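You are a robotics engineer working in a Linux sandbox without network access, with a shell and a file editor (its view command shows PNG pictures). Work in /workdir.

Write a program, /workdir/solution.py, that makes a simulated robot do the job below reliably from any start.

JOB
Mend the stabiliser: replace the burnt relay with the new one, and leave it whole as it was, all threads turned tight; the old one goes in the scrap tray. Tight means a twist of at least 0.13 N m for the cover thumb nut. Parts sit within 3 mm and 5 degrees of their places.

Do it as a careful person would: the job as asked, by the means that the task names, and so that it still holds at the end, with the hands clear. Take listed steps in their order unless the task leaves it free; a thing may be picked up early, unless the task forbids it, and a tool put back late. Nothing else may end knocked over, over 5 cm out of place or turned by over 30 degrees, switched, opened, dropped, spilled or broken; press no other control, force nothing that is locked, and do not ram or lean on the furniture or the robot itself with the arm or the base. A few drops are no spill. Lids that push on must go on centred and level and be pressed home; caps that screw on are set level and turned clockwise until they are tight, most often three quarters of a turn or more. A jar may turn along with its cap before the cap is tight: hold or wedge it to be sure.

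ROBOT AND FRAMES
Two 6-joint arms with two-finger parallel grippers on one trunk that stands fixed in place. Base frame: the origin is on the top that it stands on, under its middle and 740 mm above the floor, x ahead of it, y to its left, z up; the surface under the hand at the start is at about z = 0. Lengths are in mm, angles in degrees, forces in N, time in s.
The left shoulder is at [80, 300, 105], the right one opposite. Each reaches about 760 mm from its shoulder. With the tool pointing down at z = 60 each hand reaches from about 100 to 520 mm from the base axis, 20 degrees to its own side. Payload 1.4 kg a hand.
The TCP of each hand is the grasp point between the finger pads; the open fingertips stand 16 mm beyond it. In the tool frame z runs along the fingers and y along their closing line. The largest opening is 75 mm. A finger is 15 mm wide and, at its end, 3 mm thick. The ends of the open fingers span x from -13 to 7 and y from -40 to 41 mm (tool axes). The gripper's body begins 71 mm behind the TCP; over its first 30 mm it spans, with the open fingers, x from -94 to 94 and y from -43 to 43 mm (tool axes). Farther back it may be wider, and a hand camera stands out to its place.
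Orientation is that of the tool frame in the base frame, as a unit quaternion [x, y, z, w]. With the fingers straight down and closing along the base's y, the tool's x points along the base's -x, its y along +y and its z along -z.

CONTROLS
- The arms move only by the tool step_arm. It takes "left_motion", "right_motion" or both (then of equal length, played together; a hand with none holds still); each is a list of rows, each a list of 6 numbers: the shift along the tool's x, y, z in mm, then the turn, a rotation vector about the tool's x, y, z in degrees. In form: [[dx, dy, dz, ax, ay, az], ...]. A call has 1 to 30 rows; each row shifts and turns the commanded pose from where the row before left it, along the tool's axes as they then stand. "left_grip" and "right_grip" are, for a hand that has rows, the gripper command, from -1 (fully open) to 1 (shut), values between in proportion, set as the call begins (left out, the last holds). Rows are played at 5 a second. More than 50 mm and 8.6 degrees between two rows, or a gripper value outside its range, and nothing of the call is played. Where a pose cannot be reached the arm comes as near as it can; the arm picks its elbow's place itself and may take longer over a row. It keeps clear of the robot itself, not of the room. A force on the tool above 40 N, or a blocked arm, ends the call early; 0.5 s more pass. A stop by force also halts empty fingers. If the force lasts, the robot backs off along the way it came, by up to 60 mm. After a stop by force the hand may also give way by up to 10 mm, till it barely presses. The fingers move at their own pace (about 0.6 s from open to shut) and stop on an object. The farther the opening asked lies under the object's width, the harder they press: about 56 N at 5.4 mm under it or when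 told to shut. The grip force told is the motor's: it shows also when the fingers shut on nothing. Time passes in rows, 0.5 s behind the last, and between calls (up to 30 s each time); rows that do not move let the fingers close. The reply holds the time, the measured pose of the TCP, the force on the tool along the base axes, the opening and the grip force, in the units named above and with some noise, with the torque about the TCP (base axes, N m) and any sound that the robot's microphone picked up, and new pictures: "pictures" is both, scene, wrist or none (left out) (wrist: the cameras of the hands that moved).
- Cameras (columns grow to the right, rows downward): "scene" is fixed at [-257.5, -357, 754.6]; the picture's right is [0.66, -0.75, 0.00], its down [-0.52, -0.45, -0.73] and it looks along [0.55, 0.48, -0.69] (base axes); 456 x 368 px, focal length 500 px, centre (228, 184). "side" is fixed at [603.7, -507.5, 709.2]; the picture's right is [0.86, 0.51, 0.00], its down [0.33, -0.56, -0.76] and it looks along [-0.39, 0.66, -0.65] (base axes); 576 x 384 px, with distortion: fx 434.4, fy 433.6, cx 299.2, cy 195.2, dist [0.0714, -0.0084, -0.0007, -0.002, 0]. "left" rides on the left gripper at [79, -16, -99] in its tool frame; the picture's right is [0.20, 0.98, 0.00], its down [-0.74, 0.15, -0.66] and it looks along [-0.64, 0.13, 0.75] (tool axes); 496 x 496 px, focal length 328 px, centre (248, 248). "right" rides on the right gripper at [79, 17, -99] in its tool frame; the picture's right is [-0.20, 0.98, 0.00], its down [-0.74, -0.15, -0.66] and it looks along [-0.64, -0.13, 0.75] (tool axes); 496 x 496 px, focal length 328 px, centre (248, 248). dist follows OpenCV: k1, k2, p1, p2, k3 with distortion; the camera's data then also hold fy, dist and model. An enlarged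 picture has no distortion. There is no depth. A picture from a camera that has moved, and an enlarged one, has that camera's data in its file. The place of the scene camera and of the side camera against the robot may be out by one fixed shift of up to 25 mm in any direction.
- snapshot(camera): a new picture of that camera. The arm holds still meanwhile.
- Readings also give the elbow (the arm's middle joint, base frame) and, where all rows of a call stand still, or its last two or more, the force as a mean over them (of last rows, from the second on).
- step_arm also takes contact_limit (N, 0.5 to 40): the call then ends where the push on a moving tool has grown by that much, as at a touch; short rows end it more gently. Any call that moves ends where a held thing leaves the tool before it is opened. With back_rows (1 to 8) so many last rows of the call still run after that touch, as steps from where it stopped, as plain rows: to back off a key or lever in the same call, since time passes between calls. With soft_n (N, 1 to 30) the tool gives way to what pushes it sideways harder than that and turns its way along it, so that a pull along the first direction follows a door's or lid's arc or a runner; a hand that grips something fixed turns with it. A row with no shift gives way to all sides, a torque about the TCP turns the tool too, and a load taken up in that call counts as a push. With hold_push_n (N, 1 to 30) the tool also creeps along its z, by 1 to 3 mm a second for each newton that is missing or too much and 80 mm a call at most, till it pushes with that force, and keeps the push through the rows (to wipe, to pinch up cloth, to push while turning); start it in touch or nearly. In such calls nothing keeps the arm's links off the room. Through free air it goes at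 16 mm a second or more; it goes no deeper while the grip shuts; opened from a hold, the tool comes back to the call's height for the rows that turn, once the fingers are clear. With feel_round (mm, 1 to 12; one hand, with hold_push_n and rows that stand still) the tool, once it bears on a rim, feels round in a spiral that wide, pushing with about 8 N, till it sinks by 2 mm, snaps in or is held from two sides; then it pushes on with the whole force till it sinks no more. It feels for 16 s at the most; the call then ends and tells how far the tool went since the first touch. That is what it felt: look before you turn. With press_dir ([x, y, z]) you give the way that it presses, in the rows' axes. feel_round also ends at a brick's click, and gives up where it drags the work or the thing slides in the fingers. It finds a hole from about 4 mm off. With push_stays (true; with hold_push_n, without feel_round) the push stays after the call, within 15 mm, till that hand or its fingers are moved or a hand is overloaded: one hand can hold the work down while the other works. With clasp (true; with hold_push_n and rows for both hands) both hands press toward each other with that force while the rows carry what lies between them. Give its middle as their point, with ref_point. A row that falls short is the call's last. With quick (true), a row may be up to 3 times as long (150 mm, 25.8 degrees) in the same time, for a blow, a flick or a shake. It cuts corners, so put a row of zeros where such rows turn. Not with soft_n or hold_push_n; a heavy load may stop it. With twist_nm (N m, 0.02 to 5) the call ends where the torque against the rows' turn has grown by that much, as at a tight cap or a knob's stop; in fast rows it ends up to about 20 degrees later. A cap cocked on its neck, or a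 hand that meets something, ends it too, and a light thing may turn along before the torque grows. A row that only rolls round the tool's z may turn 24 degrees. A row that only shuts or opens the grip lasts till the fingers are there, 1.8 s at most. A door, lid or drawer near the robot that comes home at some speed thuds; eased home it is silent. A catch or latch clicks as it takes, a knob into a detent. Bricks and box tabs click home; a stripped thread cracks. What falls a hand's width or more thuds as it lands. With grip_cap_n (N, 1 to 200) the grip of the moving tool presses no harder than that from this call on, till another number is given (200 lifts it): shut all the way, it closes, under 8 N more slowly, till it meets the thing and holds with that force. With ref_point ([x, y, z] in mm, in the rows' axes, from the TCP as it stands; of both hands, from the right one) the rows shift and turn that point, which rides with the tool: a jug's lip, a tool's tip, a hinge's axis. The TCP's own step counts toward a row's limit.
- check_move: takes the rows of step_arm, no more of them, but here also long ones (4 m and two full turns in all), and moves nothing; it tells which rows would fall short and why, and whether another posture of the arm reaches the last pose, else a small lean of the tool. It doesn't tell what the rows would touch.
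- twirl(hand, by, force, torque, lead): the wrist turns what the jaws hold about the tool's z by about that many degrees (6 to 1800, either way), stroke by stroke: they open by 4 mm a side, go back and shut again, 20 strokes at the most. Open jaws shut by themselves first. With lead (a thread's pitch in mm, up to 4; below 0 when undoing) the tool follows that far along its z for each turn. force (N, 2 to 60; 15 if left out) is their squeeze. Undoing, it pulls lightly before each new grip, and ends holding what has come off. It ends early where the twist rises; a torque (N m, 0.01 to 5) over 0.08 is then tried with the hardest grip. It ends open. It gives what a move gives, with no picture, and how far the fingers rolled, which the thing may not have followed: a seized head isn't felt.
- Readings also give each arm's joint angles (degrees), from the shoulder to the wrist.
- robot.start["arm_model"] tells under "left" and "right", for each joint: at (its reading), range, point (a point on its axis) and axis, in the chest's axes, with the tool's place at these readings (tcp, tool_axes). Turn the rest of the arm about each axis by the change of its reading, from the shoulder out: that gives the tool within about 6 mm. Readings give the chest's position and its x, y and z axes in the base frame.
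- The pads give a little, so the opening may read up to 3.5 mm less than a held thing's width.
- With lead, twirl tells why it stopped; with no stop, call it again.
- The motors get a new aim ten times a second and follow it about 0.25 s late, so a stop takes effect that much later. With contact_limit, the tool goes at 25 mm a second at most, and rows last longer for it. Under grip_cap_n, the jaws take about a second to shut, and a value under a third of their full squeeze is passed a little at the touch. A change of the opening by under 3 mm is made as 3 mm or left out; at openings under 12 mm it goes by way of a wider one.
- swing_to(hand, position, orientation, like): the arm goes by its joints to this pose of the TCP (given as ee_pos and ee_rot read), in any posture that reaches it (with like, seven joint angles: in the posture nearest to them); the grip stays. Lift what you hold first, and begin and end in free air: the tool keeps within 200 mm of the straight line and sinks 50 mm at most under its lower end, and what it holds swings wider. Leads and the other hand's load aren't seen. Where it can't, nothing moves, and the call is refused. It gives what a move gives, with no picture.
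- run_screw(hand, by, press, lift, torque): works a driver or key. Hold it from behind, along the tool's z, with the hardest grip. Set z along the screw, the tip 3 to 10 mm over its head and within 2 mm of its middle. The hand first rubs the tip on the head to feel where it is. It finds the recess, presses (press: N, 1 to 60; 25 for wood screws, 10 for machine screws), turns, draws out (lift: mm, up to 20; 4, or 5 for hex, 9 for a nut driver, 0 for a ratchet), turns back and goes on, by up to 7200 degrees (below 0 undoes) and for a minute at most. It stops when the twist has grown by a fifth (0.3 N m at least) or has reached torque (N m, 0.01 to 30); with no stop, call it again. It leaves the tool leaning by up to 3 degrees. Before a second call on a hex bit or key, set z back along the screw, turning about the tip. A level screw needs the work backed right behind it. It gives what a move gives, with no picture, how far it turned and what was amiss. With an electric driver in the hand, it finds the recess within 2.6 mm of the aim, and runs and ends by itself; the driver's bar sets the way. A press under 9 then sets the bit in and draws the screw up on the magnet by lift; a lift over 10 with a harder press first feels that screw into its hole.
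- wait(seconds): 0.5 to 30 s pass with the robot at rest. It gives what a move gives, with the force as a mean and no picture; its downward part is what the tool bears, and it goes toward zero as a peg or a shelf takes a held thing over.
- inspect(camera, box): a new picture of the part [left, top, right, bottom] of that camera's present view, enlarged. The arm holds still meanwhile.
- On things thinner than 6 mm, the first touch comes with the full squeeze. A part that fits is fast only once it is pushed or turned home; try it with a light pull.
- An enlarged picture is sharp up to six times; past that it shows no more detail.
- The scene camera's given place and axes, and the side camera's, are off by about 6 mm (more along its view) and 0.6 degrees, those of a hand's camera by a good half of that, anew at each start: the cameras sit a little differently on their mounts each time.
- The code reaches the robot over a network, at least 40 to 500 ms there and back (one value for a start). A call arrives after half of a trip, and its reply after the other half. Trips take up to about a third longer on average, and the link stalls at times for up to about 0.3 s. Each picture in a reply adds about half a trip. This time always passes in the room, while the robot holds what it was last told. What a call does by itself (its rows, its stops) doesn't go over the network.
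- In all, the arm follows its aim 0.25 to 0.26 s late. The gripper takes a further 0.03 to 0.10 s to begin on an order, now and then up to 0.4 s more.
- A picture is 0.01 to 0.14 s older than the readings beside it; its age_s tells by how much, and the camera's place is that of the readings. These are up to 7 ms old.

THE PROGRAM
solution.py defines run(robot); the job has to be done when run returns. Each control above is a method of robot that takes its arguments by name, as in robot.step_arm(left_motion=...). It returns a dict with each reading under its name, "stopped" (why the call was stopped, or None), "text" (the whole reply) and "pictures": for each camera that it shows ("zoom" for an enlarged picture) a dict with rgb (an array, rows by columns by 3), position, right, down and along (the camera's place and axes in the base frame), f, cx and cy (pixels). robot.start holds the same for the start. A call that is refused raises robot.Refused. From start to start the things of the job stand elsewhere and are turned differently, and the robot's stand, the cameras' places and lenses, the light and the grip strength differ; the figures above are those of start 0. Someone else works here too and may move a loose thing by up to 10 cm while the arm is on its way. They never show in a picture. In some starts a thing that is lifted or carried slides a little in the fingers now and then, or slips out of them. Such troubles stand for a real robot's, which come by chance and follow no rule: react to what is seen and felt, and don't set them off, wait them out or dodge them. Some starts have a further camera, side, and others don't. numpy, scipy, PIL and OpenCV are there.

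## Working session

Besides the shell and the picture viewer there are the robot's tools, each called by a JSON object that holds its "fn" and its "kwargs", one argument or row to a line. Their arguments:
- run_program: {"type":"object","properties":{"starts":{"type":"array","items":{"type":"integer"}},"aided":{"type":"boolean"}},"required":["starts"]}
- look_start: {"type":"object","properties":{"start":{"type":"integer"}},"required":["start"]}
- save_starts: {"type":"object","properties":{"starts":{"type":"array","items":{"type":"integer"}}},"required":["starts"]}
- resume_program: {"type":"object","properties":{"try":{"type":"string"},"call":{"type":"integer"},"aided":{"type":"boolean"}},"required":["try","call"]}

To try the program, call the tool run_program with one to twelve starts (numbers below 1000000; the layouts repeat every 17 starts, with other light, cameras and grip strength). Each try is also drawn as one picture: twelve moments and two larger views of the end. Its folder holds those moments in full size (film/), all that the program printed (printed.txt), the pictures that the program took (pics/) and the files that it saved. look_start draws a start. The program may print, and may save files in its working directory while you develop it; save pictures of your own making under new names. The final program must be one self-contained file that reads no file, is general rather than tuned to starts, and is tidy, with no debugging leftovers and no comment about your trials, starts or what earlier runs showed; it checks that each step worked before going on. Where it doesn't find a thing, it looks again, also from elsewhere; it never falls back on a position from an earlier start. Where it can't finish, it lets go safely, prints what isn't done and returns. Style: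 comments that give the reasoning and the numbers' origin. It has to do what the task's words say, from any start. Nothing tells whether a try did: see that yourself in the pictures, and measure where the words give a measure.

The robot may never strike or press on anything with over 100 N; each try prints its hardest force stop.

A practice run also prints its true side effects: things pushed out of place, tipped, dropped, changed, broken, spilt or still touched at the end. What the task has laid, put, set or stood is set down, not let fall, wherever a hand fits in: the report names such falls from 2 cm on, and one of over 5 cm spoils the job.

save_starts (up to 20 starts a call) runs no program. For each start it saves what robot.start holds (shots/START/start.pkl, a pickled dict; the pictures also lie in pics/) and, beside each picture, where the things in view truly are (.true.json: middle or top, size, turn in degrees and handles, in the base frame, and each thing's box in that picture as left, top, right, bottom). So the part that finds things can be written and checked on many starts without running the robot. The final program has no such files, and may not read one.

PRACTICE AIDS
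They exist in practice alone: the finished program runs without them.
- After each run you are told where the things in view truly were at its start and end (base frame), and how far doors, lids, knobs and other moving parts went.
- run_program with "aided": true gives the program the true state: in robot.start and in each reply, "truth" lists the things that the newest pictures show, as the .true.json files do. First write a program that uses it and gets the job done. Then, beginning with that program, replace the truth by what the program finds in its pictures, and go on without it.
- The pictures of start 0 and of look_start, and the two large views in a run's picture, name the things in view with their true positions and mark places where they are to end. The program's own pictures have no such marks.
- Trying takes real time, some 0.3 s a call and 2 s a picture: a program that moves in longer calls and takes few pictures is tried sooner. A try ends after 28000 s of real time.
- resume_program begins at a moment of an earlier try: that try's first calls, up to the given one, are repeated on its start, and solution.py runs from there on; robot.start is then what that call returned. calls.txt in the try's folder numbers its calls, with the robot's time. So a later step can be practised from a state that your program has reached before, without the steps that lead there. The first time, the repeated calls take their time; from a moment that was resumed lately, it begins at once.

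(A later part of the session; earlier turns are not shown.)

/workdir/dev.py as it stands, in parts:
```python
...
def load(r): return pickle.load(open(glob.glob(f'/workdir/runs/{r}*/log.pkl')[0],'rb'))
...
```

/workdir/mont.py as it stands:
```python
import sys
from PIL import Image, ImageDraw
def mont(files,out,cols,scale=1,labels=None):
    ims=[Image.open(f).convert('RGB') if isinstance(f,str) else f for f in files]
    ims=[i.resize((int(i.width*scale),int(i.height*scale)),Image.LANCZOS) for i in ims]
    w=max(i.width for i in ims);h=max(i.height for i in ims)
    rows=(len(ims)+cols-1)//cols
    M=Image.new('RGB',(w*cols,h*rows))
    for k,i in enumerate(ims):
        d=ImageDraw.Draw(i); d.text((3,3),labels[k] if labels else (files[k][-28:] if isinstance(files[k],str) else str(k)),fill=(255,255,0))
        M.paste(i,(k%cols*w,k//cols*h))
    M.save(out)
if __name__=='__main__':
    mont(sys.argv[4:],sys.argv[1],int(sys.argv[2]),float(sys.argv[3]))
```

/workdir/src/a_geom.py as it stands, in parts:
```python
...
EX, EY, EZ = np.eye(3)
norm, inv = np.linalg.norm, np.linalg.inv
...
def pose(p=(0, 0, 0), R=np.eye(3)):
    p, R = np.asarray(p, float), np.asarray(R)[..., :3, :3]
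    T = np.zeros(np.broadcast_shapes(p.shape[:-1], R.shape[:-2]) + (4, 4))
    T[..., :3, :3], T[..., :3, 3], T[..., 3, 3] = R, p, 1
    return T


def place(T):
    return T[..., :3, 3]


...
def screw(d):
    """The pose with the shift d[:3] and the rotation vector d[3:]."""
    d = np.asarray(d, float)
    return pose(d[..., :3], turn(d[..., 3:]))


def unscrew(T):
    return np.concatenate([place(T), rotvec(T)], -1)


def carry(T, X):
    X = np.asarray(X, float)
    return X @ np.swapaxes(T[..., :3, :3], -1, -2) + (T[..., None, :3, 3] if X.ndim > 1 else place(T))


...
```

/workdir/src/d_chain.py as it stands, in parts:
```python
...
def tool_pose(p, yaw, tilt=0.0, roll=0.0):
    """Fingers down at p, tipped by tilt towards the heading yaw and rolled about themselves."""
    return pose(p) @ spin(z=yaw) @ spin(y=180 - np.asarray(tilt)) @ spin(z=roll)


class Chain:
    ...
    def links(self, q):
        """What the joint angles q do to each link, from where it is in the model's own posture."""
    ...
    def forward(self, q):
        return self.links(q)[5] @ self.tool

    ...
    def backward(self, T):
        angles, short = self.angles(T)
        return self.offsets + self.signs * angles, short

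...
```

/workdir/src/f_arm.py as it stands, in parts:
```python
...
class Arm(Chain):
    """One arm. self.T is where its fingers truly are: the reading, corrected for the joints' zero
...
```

View /workdir/v/a.png

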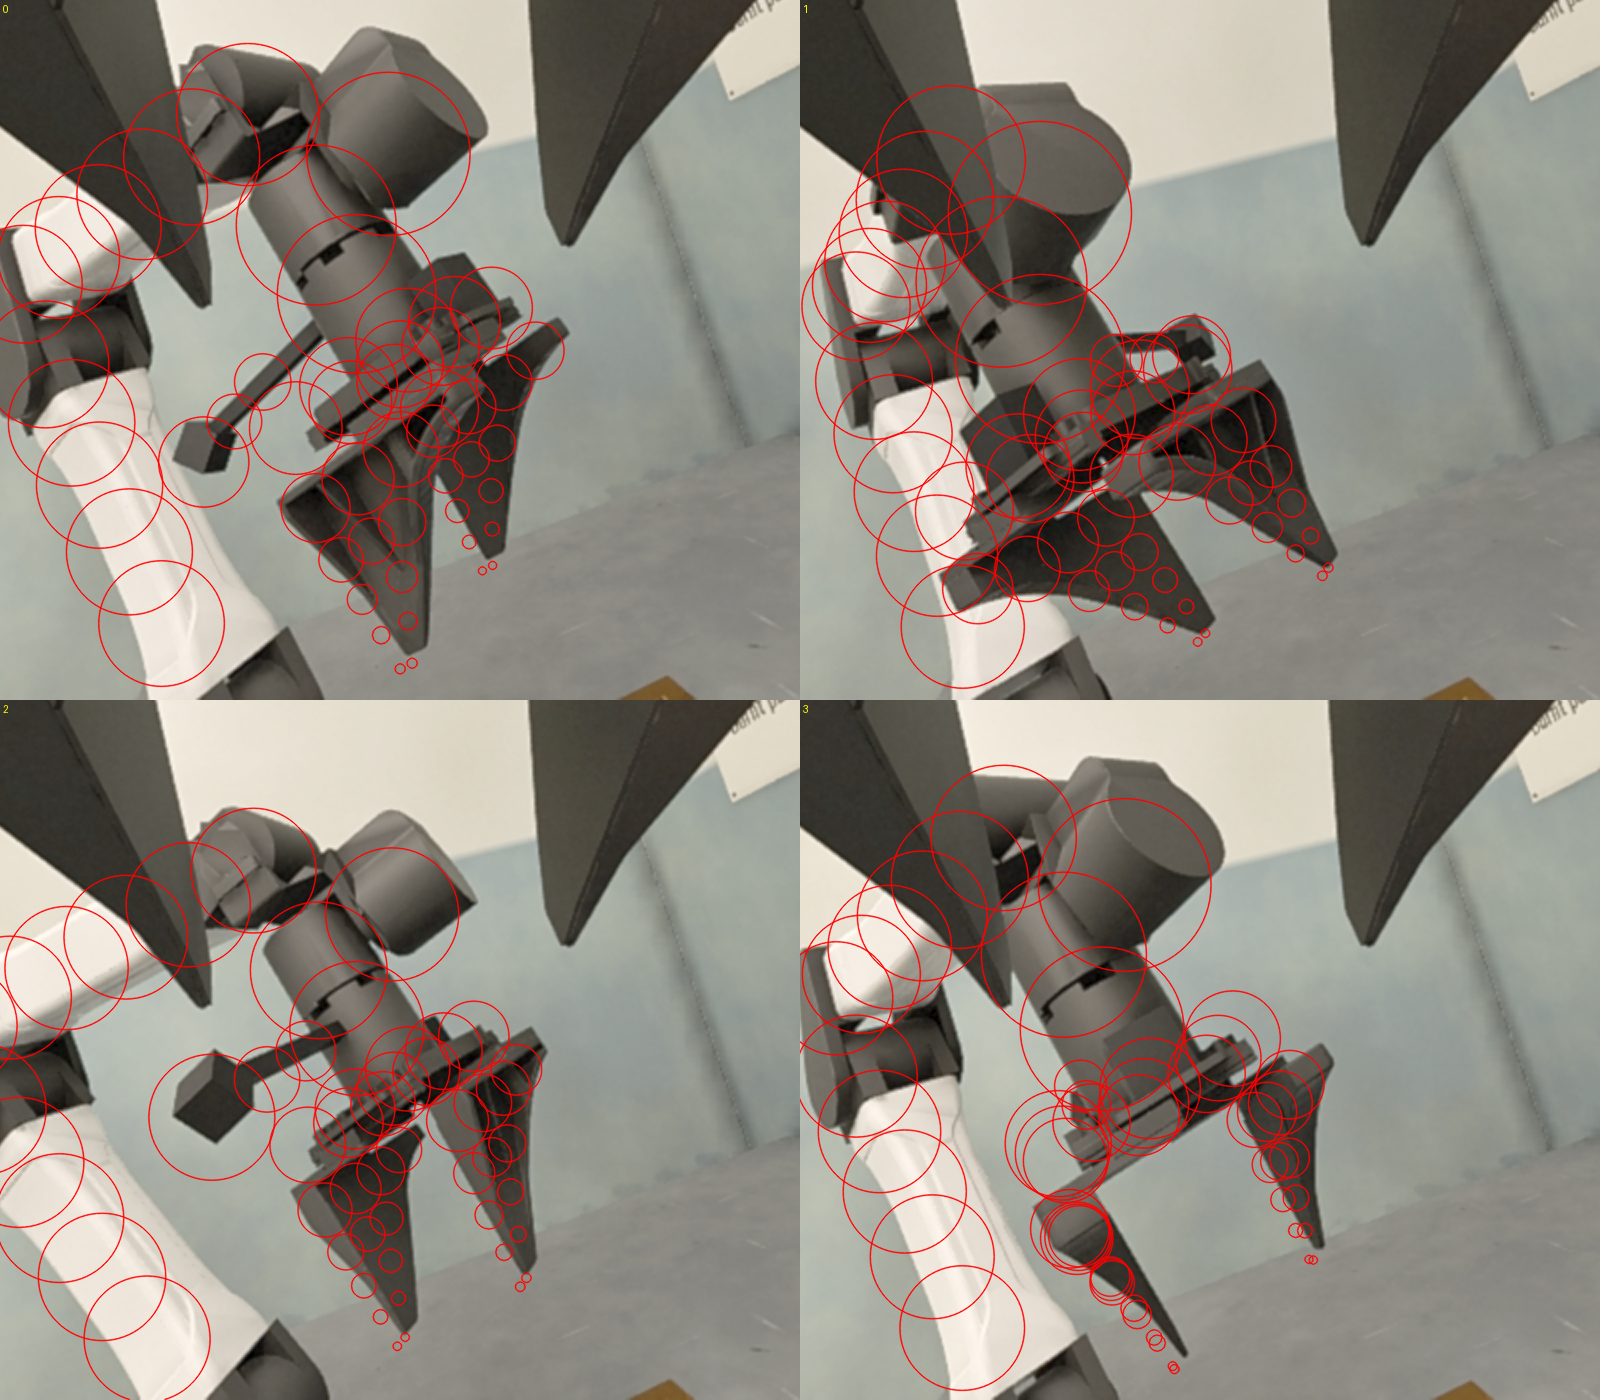

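```bash
cd /workdir; cat > t15.py <<'E'
from dev import *
data=pickle.load(open('cal.pkl','rb'))
for d in data:
    a=Arm.__new__(Arm);a.__dict__=d['arm'];d['a']=a
    for k in('q','read','rel'):d[k]=np.array([r[k] for r in d['rows']])
    d['W']=np.array([inv(np.linalg.cholesky(r['cov']+r['cov2']*.25)) for r in d['rows']])
    L=a.links(d['q']);q=d['q']
    def lever(j,X):
        p=carry(L[j],a.points[j]);ax=L[j][:,:3,:3]@a.axes[j]
        return (np.cross(X-p,-EZ)*ax).sum(-1)/100
    hand=carry(L[5]@a.tool,[-44,0,-110]);kn=carry(L[2],a.points[3]);el=carry(L[1],a.points[2])
    d['F']=np.stack([lever(1,el),lever(2,kn),lever(3,hand),lever(4,hand)],1)
def cams(d,x,sh,opt):
    a=d['a'];F=d['F'];z=np.zeros(len(F))
    sag=np.stack([z,sh[0]*F[:,0]+sh[1]*F[:,1]+sh[2]*F[:,2],sh[3]*F[:,1]+sh[4]*F[:,2],sh[5]*F[:,2],sh[6]*F[:,3],z],1)
    q=d['q']+x[:6]+sag
    if 'ecc' in opt:
        r=np.radians(d['q']-d['q'].mean(0));q=q+x[18:24]*np.sin(r)+x[24:30]*(np.cos(r)-1)
    T=a.forward(q)@inv(a.forward(d['q']))@d['read']@a.pads@a.mount
    if 'base' in opt:T=pose(a.base)@screw(x[6:12])@pose(-a.base)@T
    if 'mount' in opt:T=T@screw(x[12:18])
    return T
def res(d,x,sh,opt):
    e=unscrew(d['rel']@inv(cams(d,x,sh,opt))@d['S'])
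    return np.einsum('nij,nj->ni',d['W'],e).ravel(),e
pri=np.r_[[2]*6,[3]*3,[.5]*3,[1.5]*3,[.5]*3,[1]*12]
def solve(opt,sag=True):
    sh=np.zeros(7);X=np.zeros((len(data),30))
    for it in range(4):
        S=np.eye(7)*(1 if sag else 1e9);b=-S@sh;back=[]
        for d,x in zip(data,X):
            r=res(d,x,sh,opt)[0];w=1/np.sqrt(1+(r/2)**2)
            J=np.stack([(res(d,x+1e-4*e,sh,opt)[0]-r)/1e-4 for e in np.eye(30)],1)*w[:,None]
            K=np.stack([(res(d,x,sh+1e-4*e,opt)[0]-r)/1e-4 for e in np.eye(7)],1)*w[:,None];r=r*w
            Hi=inv(J.T@J+np.diag(pri**-2.));C=J.T@K;g=-J.T@r-x/pri**2
            S+=K.T@K-C.T@Hi@C;b+=-K.T@r-C.T@Hi@g;back.append((Hi,C,g))
        ds=np.linalg.solve(S,b);sh+=ds
        for x,(Hi,C,g) in zip(X,back):x+=Hi@(g-C@ds)
    R=np.concatenate([res(d,x,sh,opt)[0] for d,x in zip(data,X)]);E=np.concatenate([res(d,x,sh,opt)[1] for d,x in zip(data,X)])
    print(opt,sag,'chi',np.sqrt((R**2).mean()).round(2),'rms',np.sqrt((E**2).mean(0)),'sag',sh)
    return X,sh
if __name__=='__main__':
  solve((),False);solve(())
  X,_=solve(('base',));print(X[:,:12])
  X,_=solve(('mount',));print(X[:,12:18].mean(0),X[:,12:18].std(0))
  solve(('ecc',))
  X,_=solve(('base','mount'));print(X[:,:18].round(1))
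  X,_=solve(('base','mount','ecc'));print(X.mean(0),X.std(0))
E
python3 t15.py
```

```text
() False chi 4.52 rms [2.76 2.   1.83 0.47 0.48 0.66] sag [-0.  0.  0. -0.  0.  0.  0.]
() True chi 4.56 rms [2.81 2.02 1.76 0.46 0.48 0.69] sag [-0.    0.06  0.07  0.04 -0.13  0.25  0.22]
('base',) True chi 1.6 rms [1.11 0.86 0.6  0.24 0.28 0.21] sag [ 0.07  0.2   0.25  0.04 -0.36  0.47  0.36]
[[ -0.61  -0.03   0.95  -2.48  -0.78   3.19  -6.94   1.83   2.19   0.04  -0.76   0.04]
 [ -0.26  -0.12  -0.05   2.34   0.39   2.28   9.21  -0.92  -3.4   -0.14  -0.63  -0.02]
 [ -0.19  -0.31   0.28   1.     0.59   0.82   5.18  -1.07  -1.72   0.22  -0.62   0.01]
 [ -0.76  -1.14   1.1    1.66  -0.64  -4.74   9.38   2.35  -0.69  -0.35  -0.12  -0.05]
 [ -0.27   0.03   0.51   1.95   1.01  -2.91   8.65  -3.83  -2.83   0.22  -0.89   0.02]
 [  0.56  -0.64  -0.05  -2.4    1.76  -1.13 -10.59   0.2    0.67  -0.2   -0.16   0.03]
 [  0.42  -1.01   0.63   2.82   1.69  -4.88  10.78  -5.26  -2.02   0.18   0.05  -0.03]
 [ -0.72   0.05   0.22   2.29   0.02  -3.55   7.47   4.13  -2.99   0.12  -0.58  -0.04]
 [ -0.75  -0.53   0.46   1.38  -2.06   0.27   6.44   3.68  -0.91   0.28  -0.18   0.05]
 [ -0.52   0.27  -0.9   -3.37  -0.57   1.99 -16.79  -2.68  -3.47  -0.22  -1.03  -0.03]
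 [ -0.71  -0.69   0.16   0.63  -0.55  -0.17  -0.19  -0.57  -1.2    0.21   0.07   0.04]
 [ -0.5   -0.65   0.19   0.53  -0.95  -1.16   1.17  -0.9   -1.38  -0.21  -0.1   -0.03]]
('mount',) True chi 3.6 rms [1.4  1.06 1.68 0.37 0.43 0.7 ] sag [ 0.06  0.05 -0.09  0.04  0.32  0.1   0.56]
[-0.23 -1.1   1.96 -0.02 -0.03  0.03] [0.69 2.06 2.84 0.3  0.16 0.27]
('ecc',) True chi 3.84 rms [1.56 1.24 0.78 0.47 0.47 0.87] sag [ 0.03 -0.13 -0.08  0.27  0.17  0.43 -0.15]
('base', 'mount') True chi 1.09 rms [0.87 0.6  0.48 0.15 0.21 0.16] sag [ 0.15  0.11  0.15  0.13 -0.03  0.44  0.64]
[[ -0.2   0.2   0.4  -2.1  -0.8   3.4  -3.8   3.8   1.3   0.1  -1.3   0.    0.9  -0.4   2.1  -0.    0.   -0.5]
 [ -0.1   0.2  -0.3   2.2   0.4   2.3  10.4  -1.8  -2.1  -0.1  -0.9  -0.   -0.5  -0.3   1.1   0.1  -0.1   0.3]
 [ -0.1  -0.1   0.1   1.    0.6   0.7   6.   -0.8  -0.6   0.2  -0.9   0.    0.9   0.    1.5   0.1  -0.   -0.4]
 [ -0.5  -0.9   0.9   1.7  -0.7  -4.3  12.1   1.8  -0.7  -0.3  -0.5  -0.   -1.2   0.4   1.2   0.1   0.1   0.1]
 [  0.1   0.4   0.2   2.    1.   -2.6  10.6  -2.3  -1.2   0.2  -1.2  -0.    1.   -0.5   1.7   0.   -0.2  -0.3]
 [  0.6  -0.1  -0.4  -2.4   1.6  -1.1 -10.1   0.2   1.5  -0.1  -0.4   0.   -0.9  -0.    1.1  -0.2   0.    0.2]
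 [  0.6  -0.7   0.4   2.7   1.7  -4.6  12.3  -3.4  -0.2   0.2  -0.4  -0.    1.3  -0.2   2.2   0.2  -0.3  -0.3]
 [ -0.2   0.3   0.    2.3  -0.1  -3.1  10.8   2.2  -2.   -0.   -0.9  -0.   -1.5   0.7   1.3   0.1   0.1   0.3]
 [ -0.3  -0.3   0.1   1.5  -1.9   0.5   8.5   4.9  -0.2   0.4  -0.5   0.    1.1  -0.7   1.3  -0.2  -0.1  -0.5]
 [ -0.2   0.5  -0.8  -3.7  -0.5   2.  -14.9  -4.1   0.8  -0.4  -1.2  -0.   -1.1  -1.1   1.3  -0.3   0.    0.6]
 [ -0.2  -0.2  -0.6   1.1  -0.4   0.2   3.1   0.3  -2.6   0.   -0.5   0.    1.1   0.5   1.8   0.2  -0.1  -0.4]
 [ -0.2  -0.6  -0.1   0.6  -0.9  -1.    3.5  -1.6  -1.5  -0.2  -0.4  -0.   -1.    0.2   1.4   0.    0.    0.3]]
('base', 'mount', 'ecc') True chi 1.0 rms [0.82 0.55 0.38 0.14 0.2  0.14] sag [0.04 0.07 0.04 0.2  0.11 0.42 0.2 ]
[-0.07  0.23 -0.35  0.61  0.07 -0.69  3.65 -0.14 -0.66 -0.06 -0.77 -0.   -0.01 -0.2   1.5  -0.02 -0.04 -0.05 -0.18  0.18 -0.03  0.05 -0.34  0.01 -0.01  0.62 -0.01 -0.07
  0.18 -0.02] [0.35 0.4  0.46 2.06 1.06 2.51 8.51 2.21 1.22 0.15 0.32 0.02 1.05 0.65 0.4  0.13 0.11 0.38 0.14 0.11 0.15 0.2  0.14 0.06 0.31 0.49 0.12 0.26 0.22 0.08]
```

```bash
cd /workdir; cat > t16.py <<'E'
exec(open('t15.py').read().split('def cams')[0])
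def cams(d,x,sh):
    a=d['a'];F=d['F'];z=np.zeros(len(F));m=a.mirror
    sag=np.stack([z,sh[0]*F[:,0]+sh[1]*F[:,1]+sh[2]*F[:,2],sh[3]*F[:,1]+sh[4]*F[:,2],sh[5]*F[:,2],sh[6]*F[:,3],z],1)
    q=d['q']+x[:6]+sag
    T=a.forward(q)@inv(a.forward(d['q']))@d['read']@a.pads@screw(sh[7:13]*[1,m,1,m,1,m])@screw(x[12:18])@a.mount
    return pose(a.base)@screw(x[6:12])@pose(-a.base)@T
def res(d,x,sh):
    e=unscrew(d['rel']@inv(cams(d,x,sh))@d['S']@screw(sh[13:19]))
    return np.einsum('nij,nj->ni',d['W'],e).ravel(),e
def solve(pri,shp):
    n=len(shp);sh=np.zeros(n);X=np.zeros((len(data),18))
    for it in range(4):
        S=np.diag(shp**-2.);b=-S@sh;back=[]
        for d,x in zip(data,X):
            r=res(d,x,sh)[0];w=1/np.sqrt(1+(r/2)**2)
            J=np.stack([(res(d,x+1e-4*e,sh)[0]-r)/1e-4 for e in np.eye(18)],1)*w[:,None]
            K=np.stack([(res(d,x,sh+1e-4*e)[0]-r)/1e-4 for e in np.eye(n)],1)*w[:,None];r=r*w
            Hi=inv(J.T@J+np.diag(pri**-2.));C=J.T@K;g=-J.T@r-x/pri**2
            S+=K.T@K-C.T@Hi@C;b+=-K.T@r-C.T@Hi@g;back.append((Hi,C,g))
        ds=np.linalg.solve(S,b);sh+=ds
        for x,(Hi,C,g) in zip(X,back):x+=Hi@(g-C@ds)
    R=np.concatenate([res(d,x,sh)[0] for d,x in zip(data,X)]);E=np.concatenate([res(d,x,sh)[1] for d,x in zip(data,X)])
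    print('chi',np.sqrt((R**2).mean()).round(3),'rms',np.sqrt((E**2).mean(0)),'\n sh',sh,'\n sd',np.sqrt(np.diag(inv(S))))
    return X,sh
if __name__=='__main__':
  pri=np.r_[[3]*6,[20]*3,2,2,.01,[.4]*3,[.15]*3];shp=np.r_[[1]*7,[3]*3,[1]*3,[.01]*6]
  X,sh=solve(pri,shp);print(X[:,:12].round(1));print(X[:,12:].std(0))
  for P in([400,295,120],[350,150,60],[300,100,60],[300,200,60],[250,0,100]):
    out=[]
    for d,x in zip(data,X):
        a=d['a'];T=tool_pose(np.array(P)*[1,a.mirror,1],0);q=a.backward(T)[0][None];L=a.links(q)
        lever=lambda j,X:(np.cross(X-carry(L[j],a.points[j]),-EZ)*(L[j][:,:3,:3]@a.axes[j])).sum(-1)/100
        hand=carry(L[5]@a.tool,[-44,0,-110]);kn=carry(L[2],a.points[3]);el=carry(L[1],a.points[2])
        dd=dict(a=a,q=q,read=T[None],F=np.stack([lever(1,el),lever(2,kn),lever(3,hand),lever(4,hand)],1))
        out.append((place(cams(dd,x,sh)@inv(a.mount))[0]-place(T@a.pads))*[1,a.mirror,1])
    print(P,np.mean(out,0),np.std(out,0))
E
python3 t16.py
```

```text
chi 1.087 rms [0.86 0.6  0.49 0.15 0.2  0.16] 
 sh [ 0.15  0.09  0.16  0.16 -0.04  0.49  0.74 -0.69  1.34  1.43  0.29 -0.04  0.11 -0.    0.    0.    0.    0.    0.  ] 
 sd [0.02 0.1  0.06 0.08 0.06 0.05 0.07 0.12 0.5  0.23 0.04 0.05 0.64 0.01 0.01 0.01 0.01 0.01 0.01]
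[[ -0.2   0.3   0.4  -2.2  -0.8   3.9  -3.6   3.7   1.4   0.1  -1.4   0. ]
 [ -0.    0.3  -0.3   2.3   0.4   2.8  11.2  -1.9  -2.2  -0.1  -1.   -0. ]
 [ -0.    0.    0.1   1.    0.6   1.2   6.3  -0.7  -0.6   0.1  -0.9   0. ]
 [ -0.4  -0.7   0.8   1.7  -0.7  -4.1  12.7   1.5  -0.6  -0.2  -0.6  -0. ]
 [  0.1   0.5   0.1   2.    1.   -2.3  11.5  -2.3  -1.6   0.2  -1.3  -0. ]
 [  0.7   0.   -0.6  -2.4   1.6  -0.9 -10.5  -0.1   1.7  -0.1  -0.4   0. ]
 [  0.7  -0.6   0.4   2.6   1.7  -4.4  13.3  -3.9  -0.6   0.1  -0.5  -0. ]
 [ -0.2   0.4  -0.1   2.4  -0.1  -2.8  11.1   2.   -2.1  -0.   -1.   -0. ]
 [ -0.3  -0.2   0.    1.6  -2.    1.    9.    5.1  -0.3   0.3  -0.5   0. ]
 [ -0.3   0.6  -0.8  -3.8  -0.5   2.4 -15.6  -4.    1.3  -0.3  -1.1  -0. ]
 [ -0.2  -0.1  -0.6   1.1  -0.4   0.6   3.5   0.2  -2.6  -0.   -0.6   0. ]
 [ -0.2  -0.5  -0.1   0.6  -0.9  -0.6   3.7  -1.8  -1.3  -0.2  -0.4  -0. ]]
[0.18 0.21 0.22 0.06 0.13 0.02]
[400, 295, 120] [-0.23  1.92  0.02] [0.59 0.67 0.54]
[350, 150, 60] [ 0.31  3.81 -0.81] [0.72 3.81 0.58]
[300, 100, 60] [ 0.74  4.53 -1.46] [1.58 5.4  0.73]
[300, 200, 60] [ 0.17  3.44 -0.52] [0.5  3.13 0.42]
[250, 0, 100] [ 1.4   4.99 -3.14] [3.64 7.33 1.27]
```

```bash
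cd /workdir; cat > t17.py <<'E'
exec(open('t16.py').read().split("if __name__")[0])
def lev(a,q):
    L=a.links(q);hand=carry(L[5]@a.tool,[-44,0,-110])
    return np.stack([(np.cross(hand-carry(L[j],a.points[j]),-EZ)*(L[j][...,:3,:3]@a.axes[j])).sum(-1)/100 for j in range(6)],-1)
for d in data: d['lev']=lev(d['a'],d['q']);d['lev0']=lev(d['a'],d['a'].home)
def cams(d,x,sh):
    a=d['a'];m=a.mirror
    sag=lambda l:np.r_[0,sh[:4],0]*l+np.r_[0,0,0,sh[4:6],0]*np.tanh(l*8)
    q=d['q']+x[:6]+sag(d['lev'])
    p0=place(a.tool);B=pose(p0)@screw(x[6:12]+[0,0,0,0,sh[6],0])@pose(-place(a.forward(a.home+x[:6]+sag(d['lev0']))))
    return B@a.forward(q)@inv(a.forward(d['q']))@d['read']@screw(sh[7:13]*[1,m,1,m,1,m])@screw(x[12:18])@a.mount
pri=np.r_[[.6]*3,2,1.5,2.5,[1]*3,.3,.4,.01,[.3]*3,[.12]*3];shp=np.r_[[1]*7,[3]*3,[1]*3,[.01]*6]
shp[4:6]=.001;X,sh=solve(pri,shp);print(X.mean(0),'\n',X.std(0))
shp[4:6]=1;X2,sh2=solve(pri,shp)
shp[4:6]=.001;shp[13:]=[1,1,1,.3,.3,.3];X2,sh2=solve(pri,shp)
rng=np.random.default_rng(1)
for n in(3,5,8,12):
    E=[]
    for d,x0 in zip(data,X):
      for rep in range(2):
        i=rng.permutation(24);tr,te=i[:n],i[n:]
        f=lambda x:np.r_[res(d,np.r_[x,np.zeros(6)],sh)[0].reshape(-1,6)[tr].ravel(),x/pri[:12]]
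        x=np.r_[least_squares(f,np.zeros(12),loss='soft_l1').x,np.zeros(6)]
        E.append(unscrew(inv(cams(d,x,sh)@inv(d['a'].mount))@cams(d,x0,sh)@inv(d['a'].mount))[te])
    print(n,np.sqrt((np.concatenate(E)**2).mean(0)))
E
python3 t17.py
```

```text
chi 1.098 rms [0.87 0.61 0.51 0.15 0.21 0.16] 
 sh [ 0.18  0.01  0.44  0.77  0.    0.   -0.83 -0.69  0.06  1.27  0.29 -0.04  0.41  0.    0.   -0.   -0.    0.01 -0.  ] 
 sd [0.01 0.02 0.03 0.06 0.   0.   0.12 0.1  0.27 0.18 0.04 0.04 0.34 0.01 0.01 0.01 0.01 0.01 0.01]
[-0.   -0.17  0.3   0.59  0.01  0.04 -0.79 -0.44  1.07 -0.01 -0.01 -0.   -0.   -0.04  0.    0.07 -0.   -0.  ] 
 [0.35 0.38 0.41 2.06 1.06 2.58 0.51 0.48 0.49 0.13 0.32 0.   0.16 0.19 0.18 0.05 0.12 0.03]
chi 1.074 rms [0.83 0.59 0.5  0.15 0.21 0.16] 
 sh [ 0.18 -0.02  0.37  0.24  0.12  0.16 -0.81 -0.68 -0.03  1.12  0.29 -0.05  0.29  0.    0.   -0.   -0.    0.   -0.  ] 
 sd [0.01 0.02 0.04 0.1  0.02 0.02 0.12 0.1  0.27 0.18 0.04 0.04 0.34 0.01 0.01 0.01 0.01 0.01 0.01]
chi 1.096 rms [0.87 0.61 0.51 0.15 0.21 0.16] 
 sh [ 0.16  0.02  0.43  0.79  0.    0.   -0.61 -0.7   0.21  1.5   0.29 -0.04  0.6   0.38  0.5  -0.85 -0.02  0.22 -0.04] 
 sd [0.01 0.02 0.03 0.06 0.   0.   0.22 0.1  0.27 0.18 0.04 0.04 0.34 0.49 0.33 0.54 0.05 0.19 0.06]
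3 [0.67 0.7  0.46 0.18 0.17 0.14]
5 [0.41 0.43 0.34 0.13 0.1  0.11]
8 [0.3  0.31 0.23 0.11 0.12 0.08]
12 [0.23 0.25 0.15 0.09 0.1  0.05]
```

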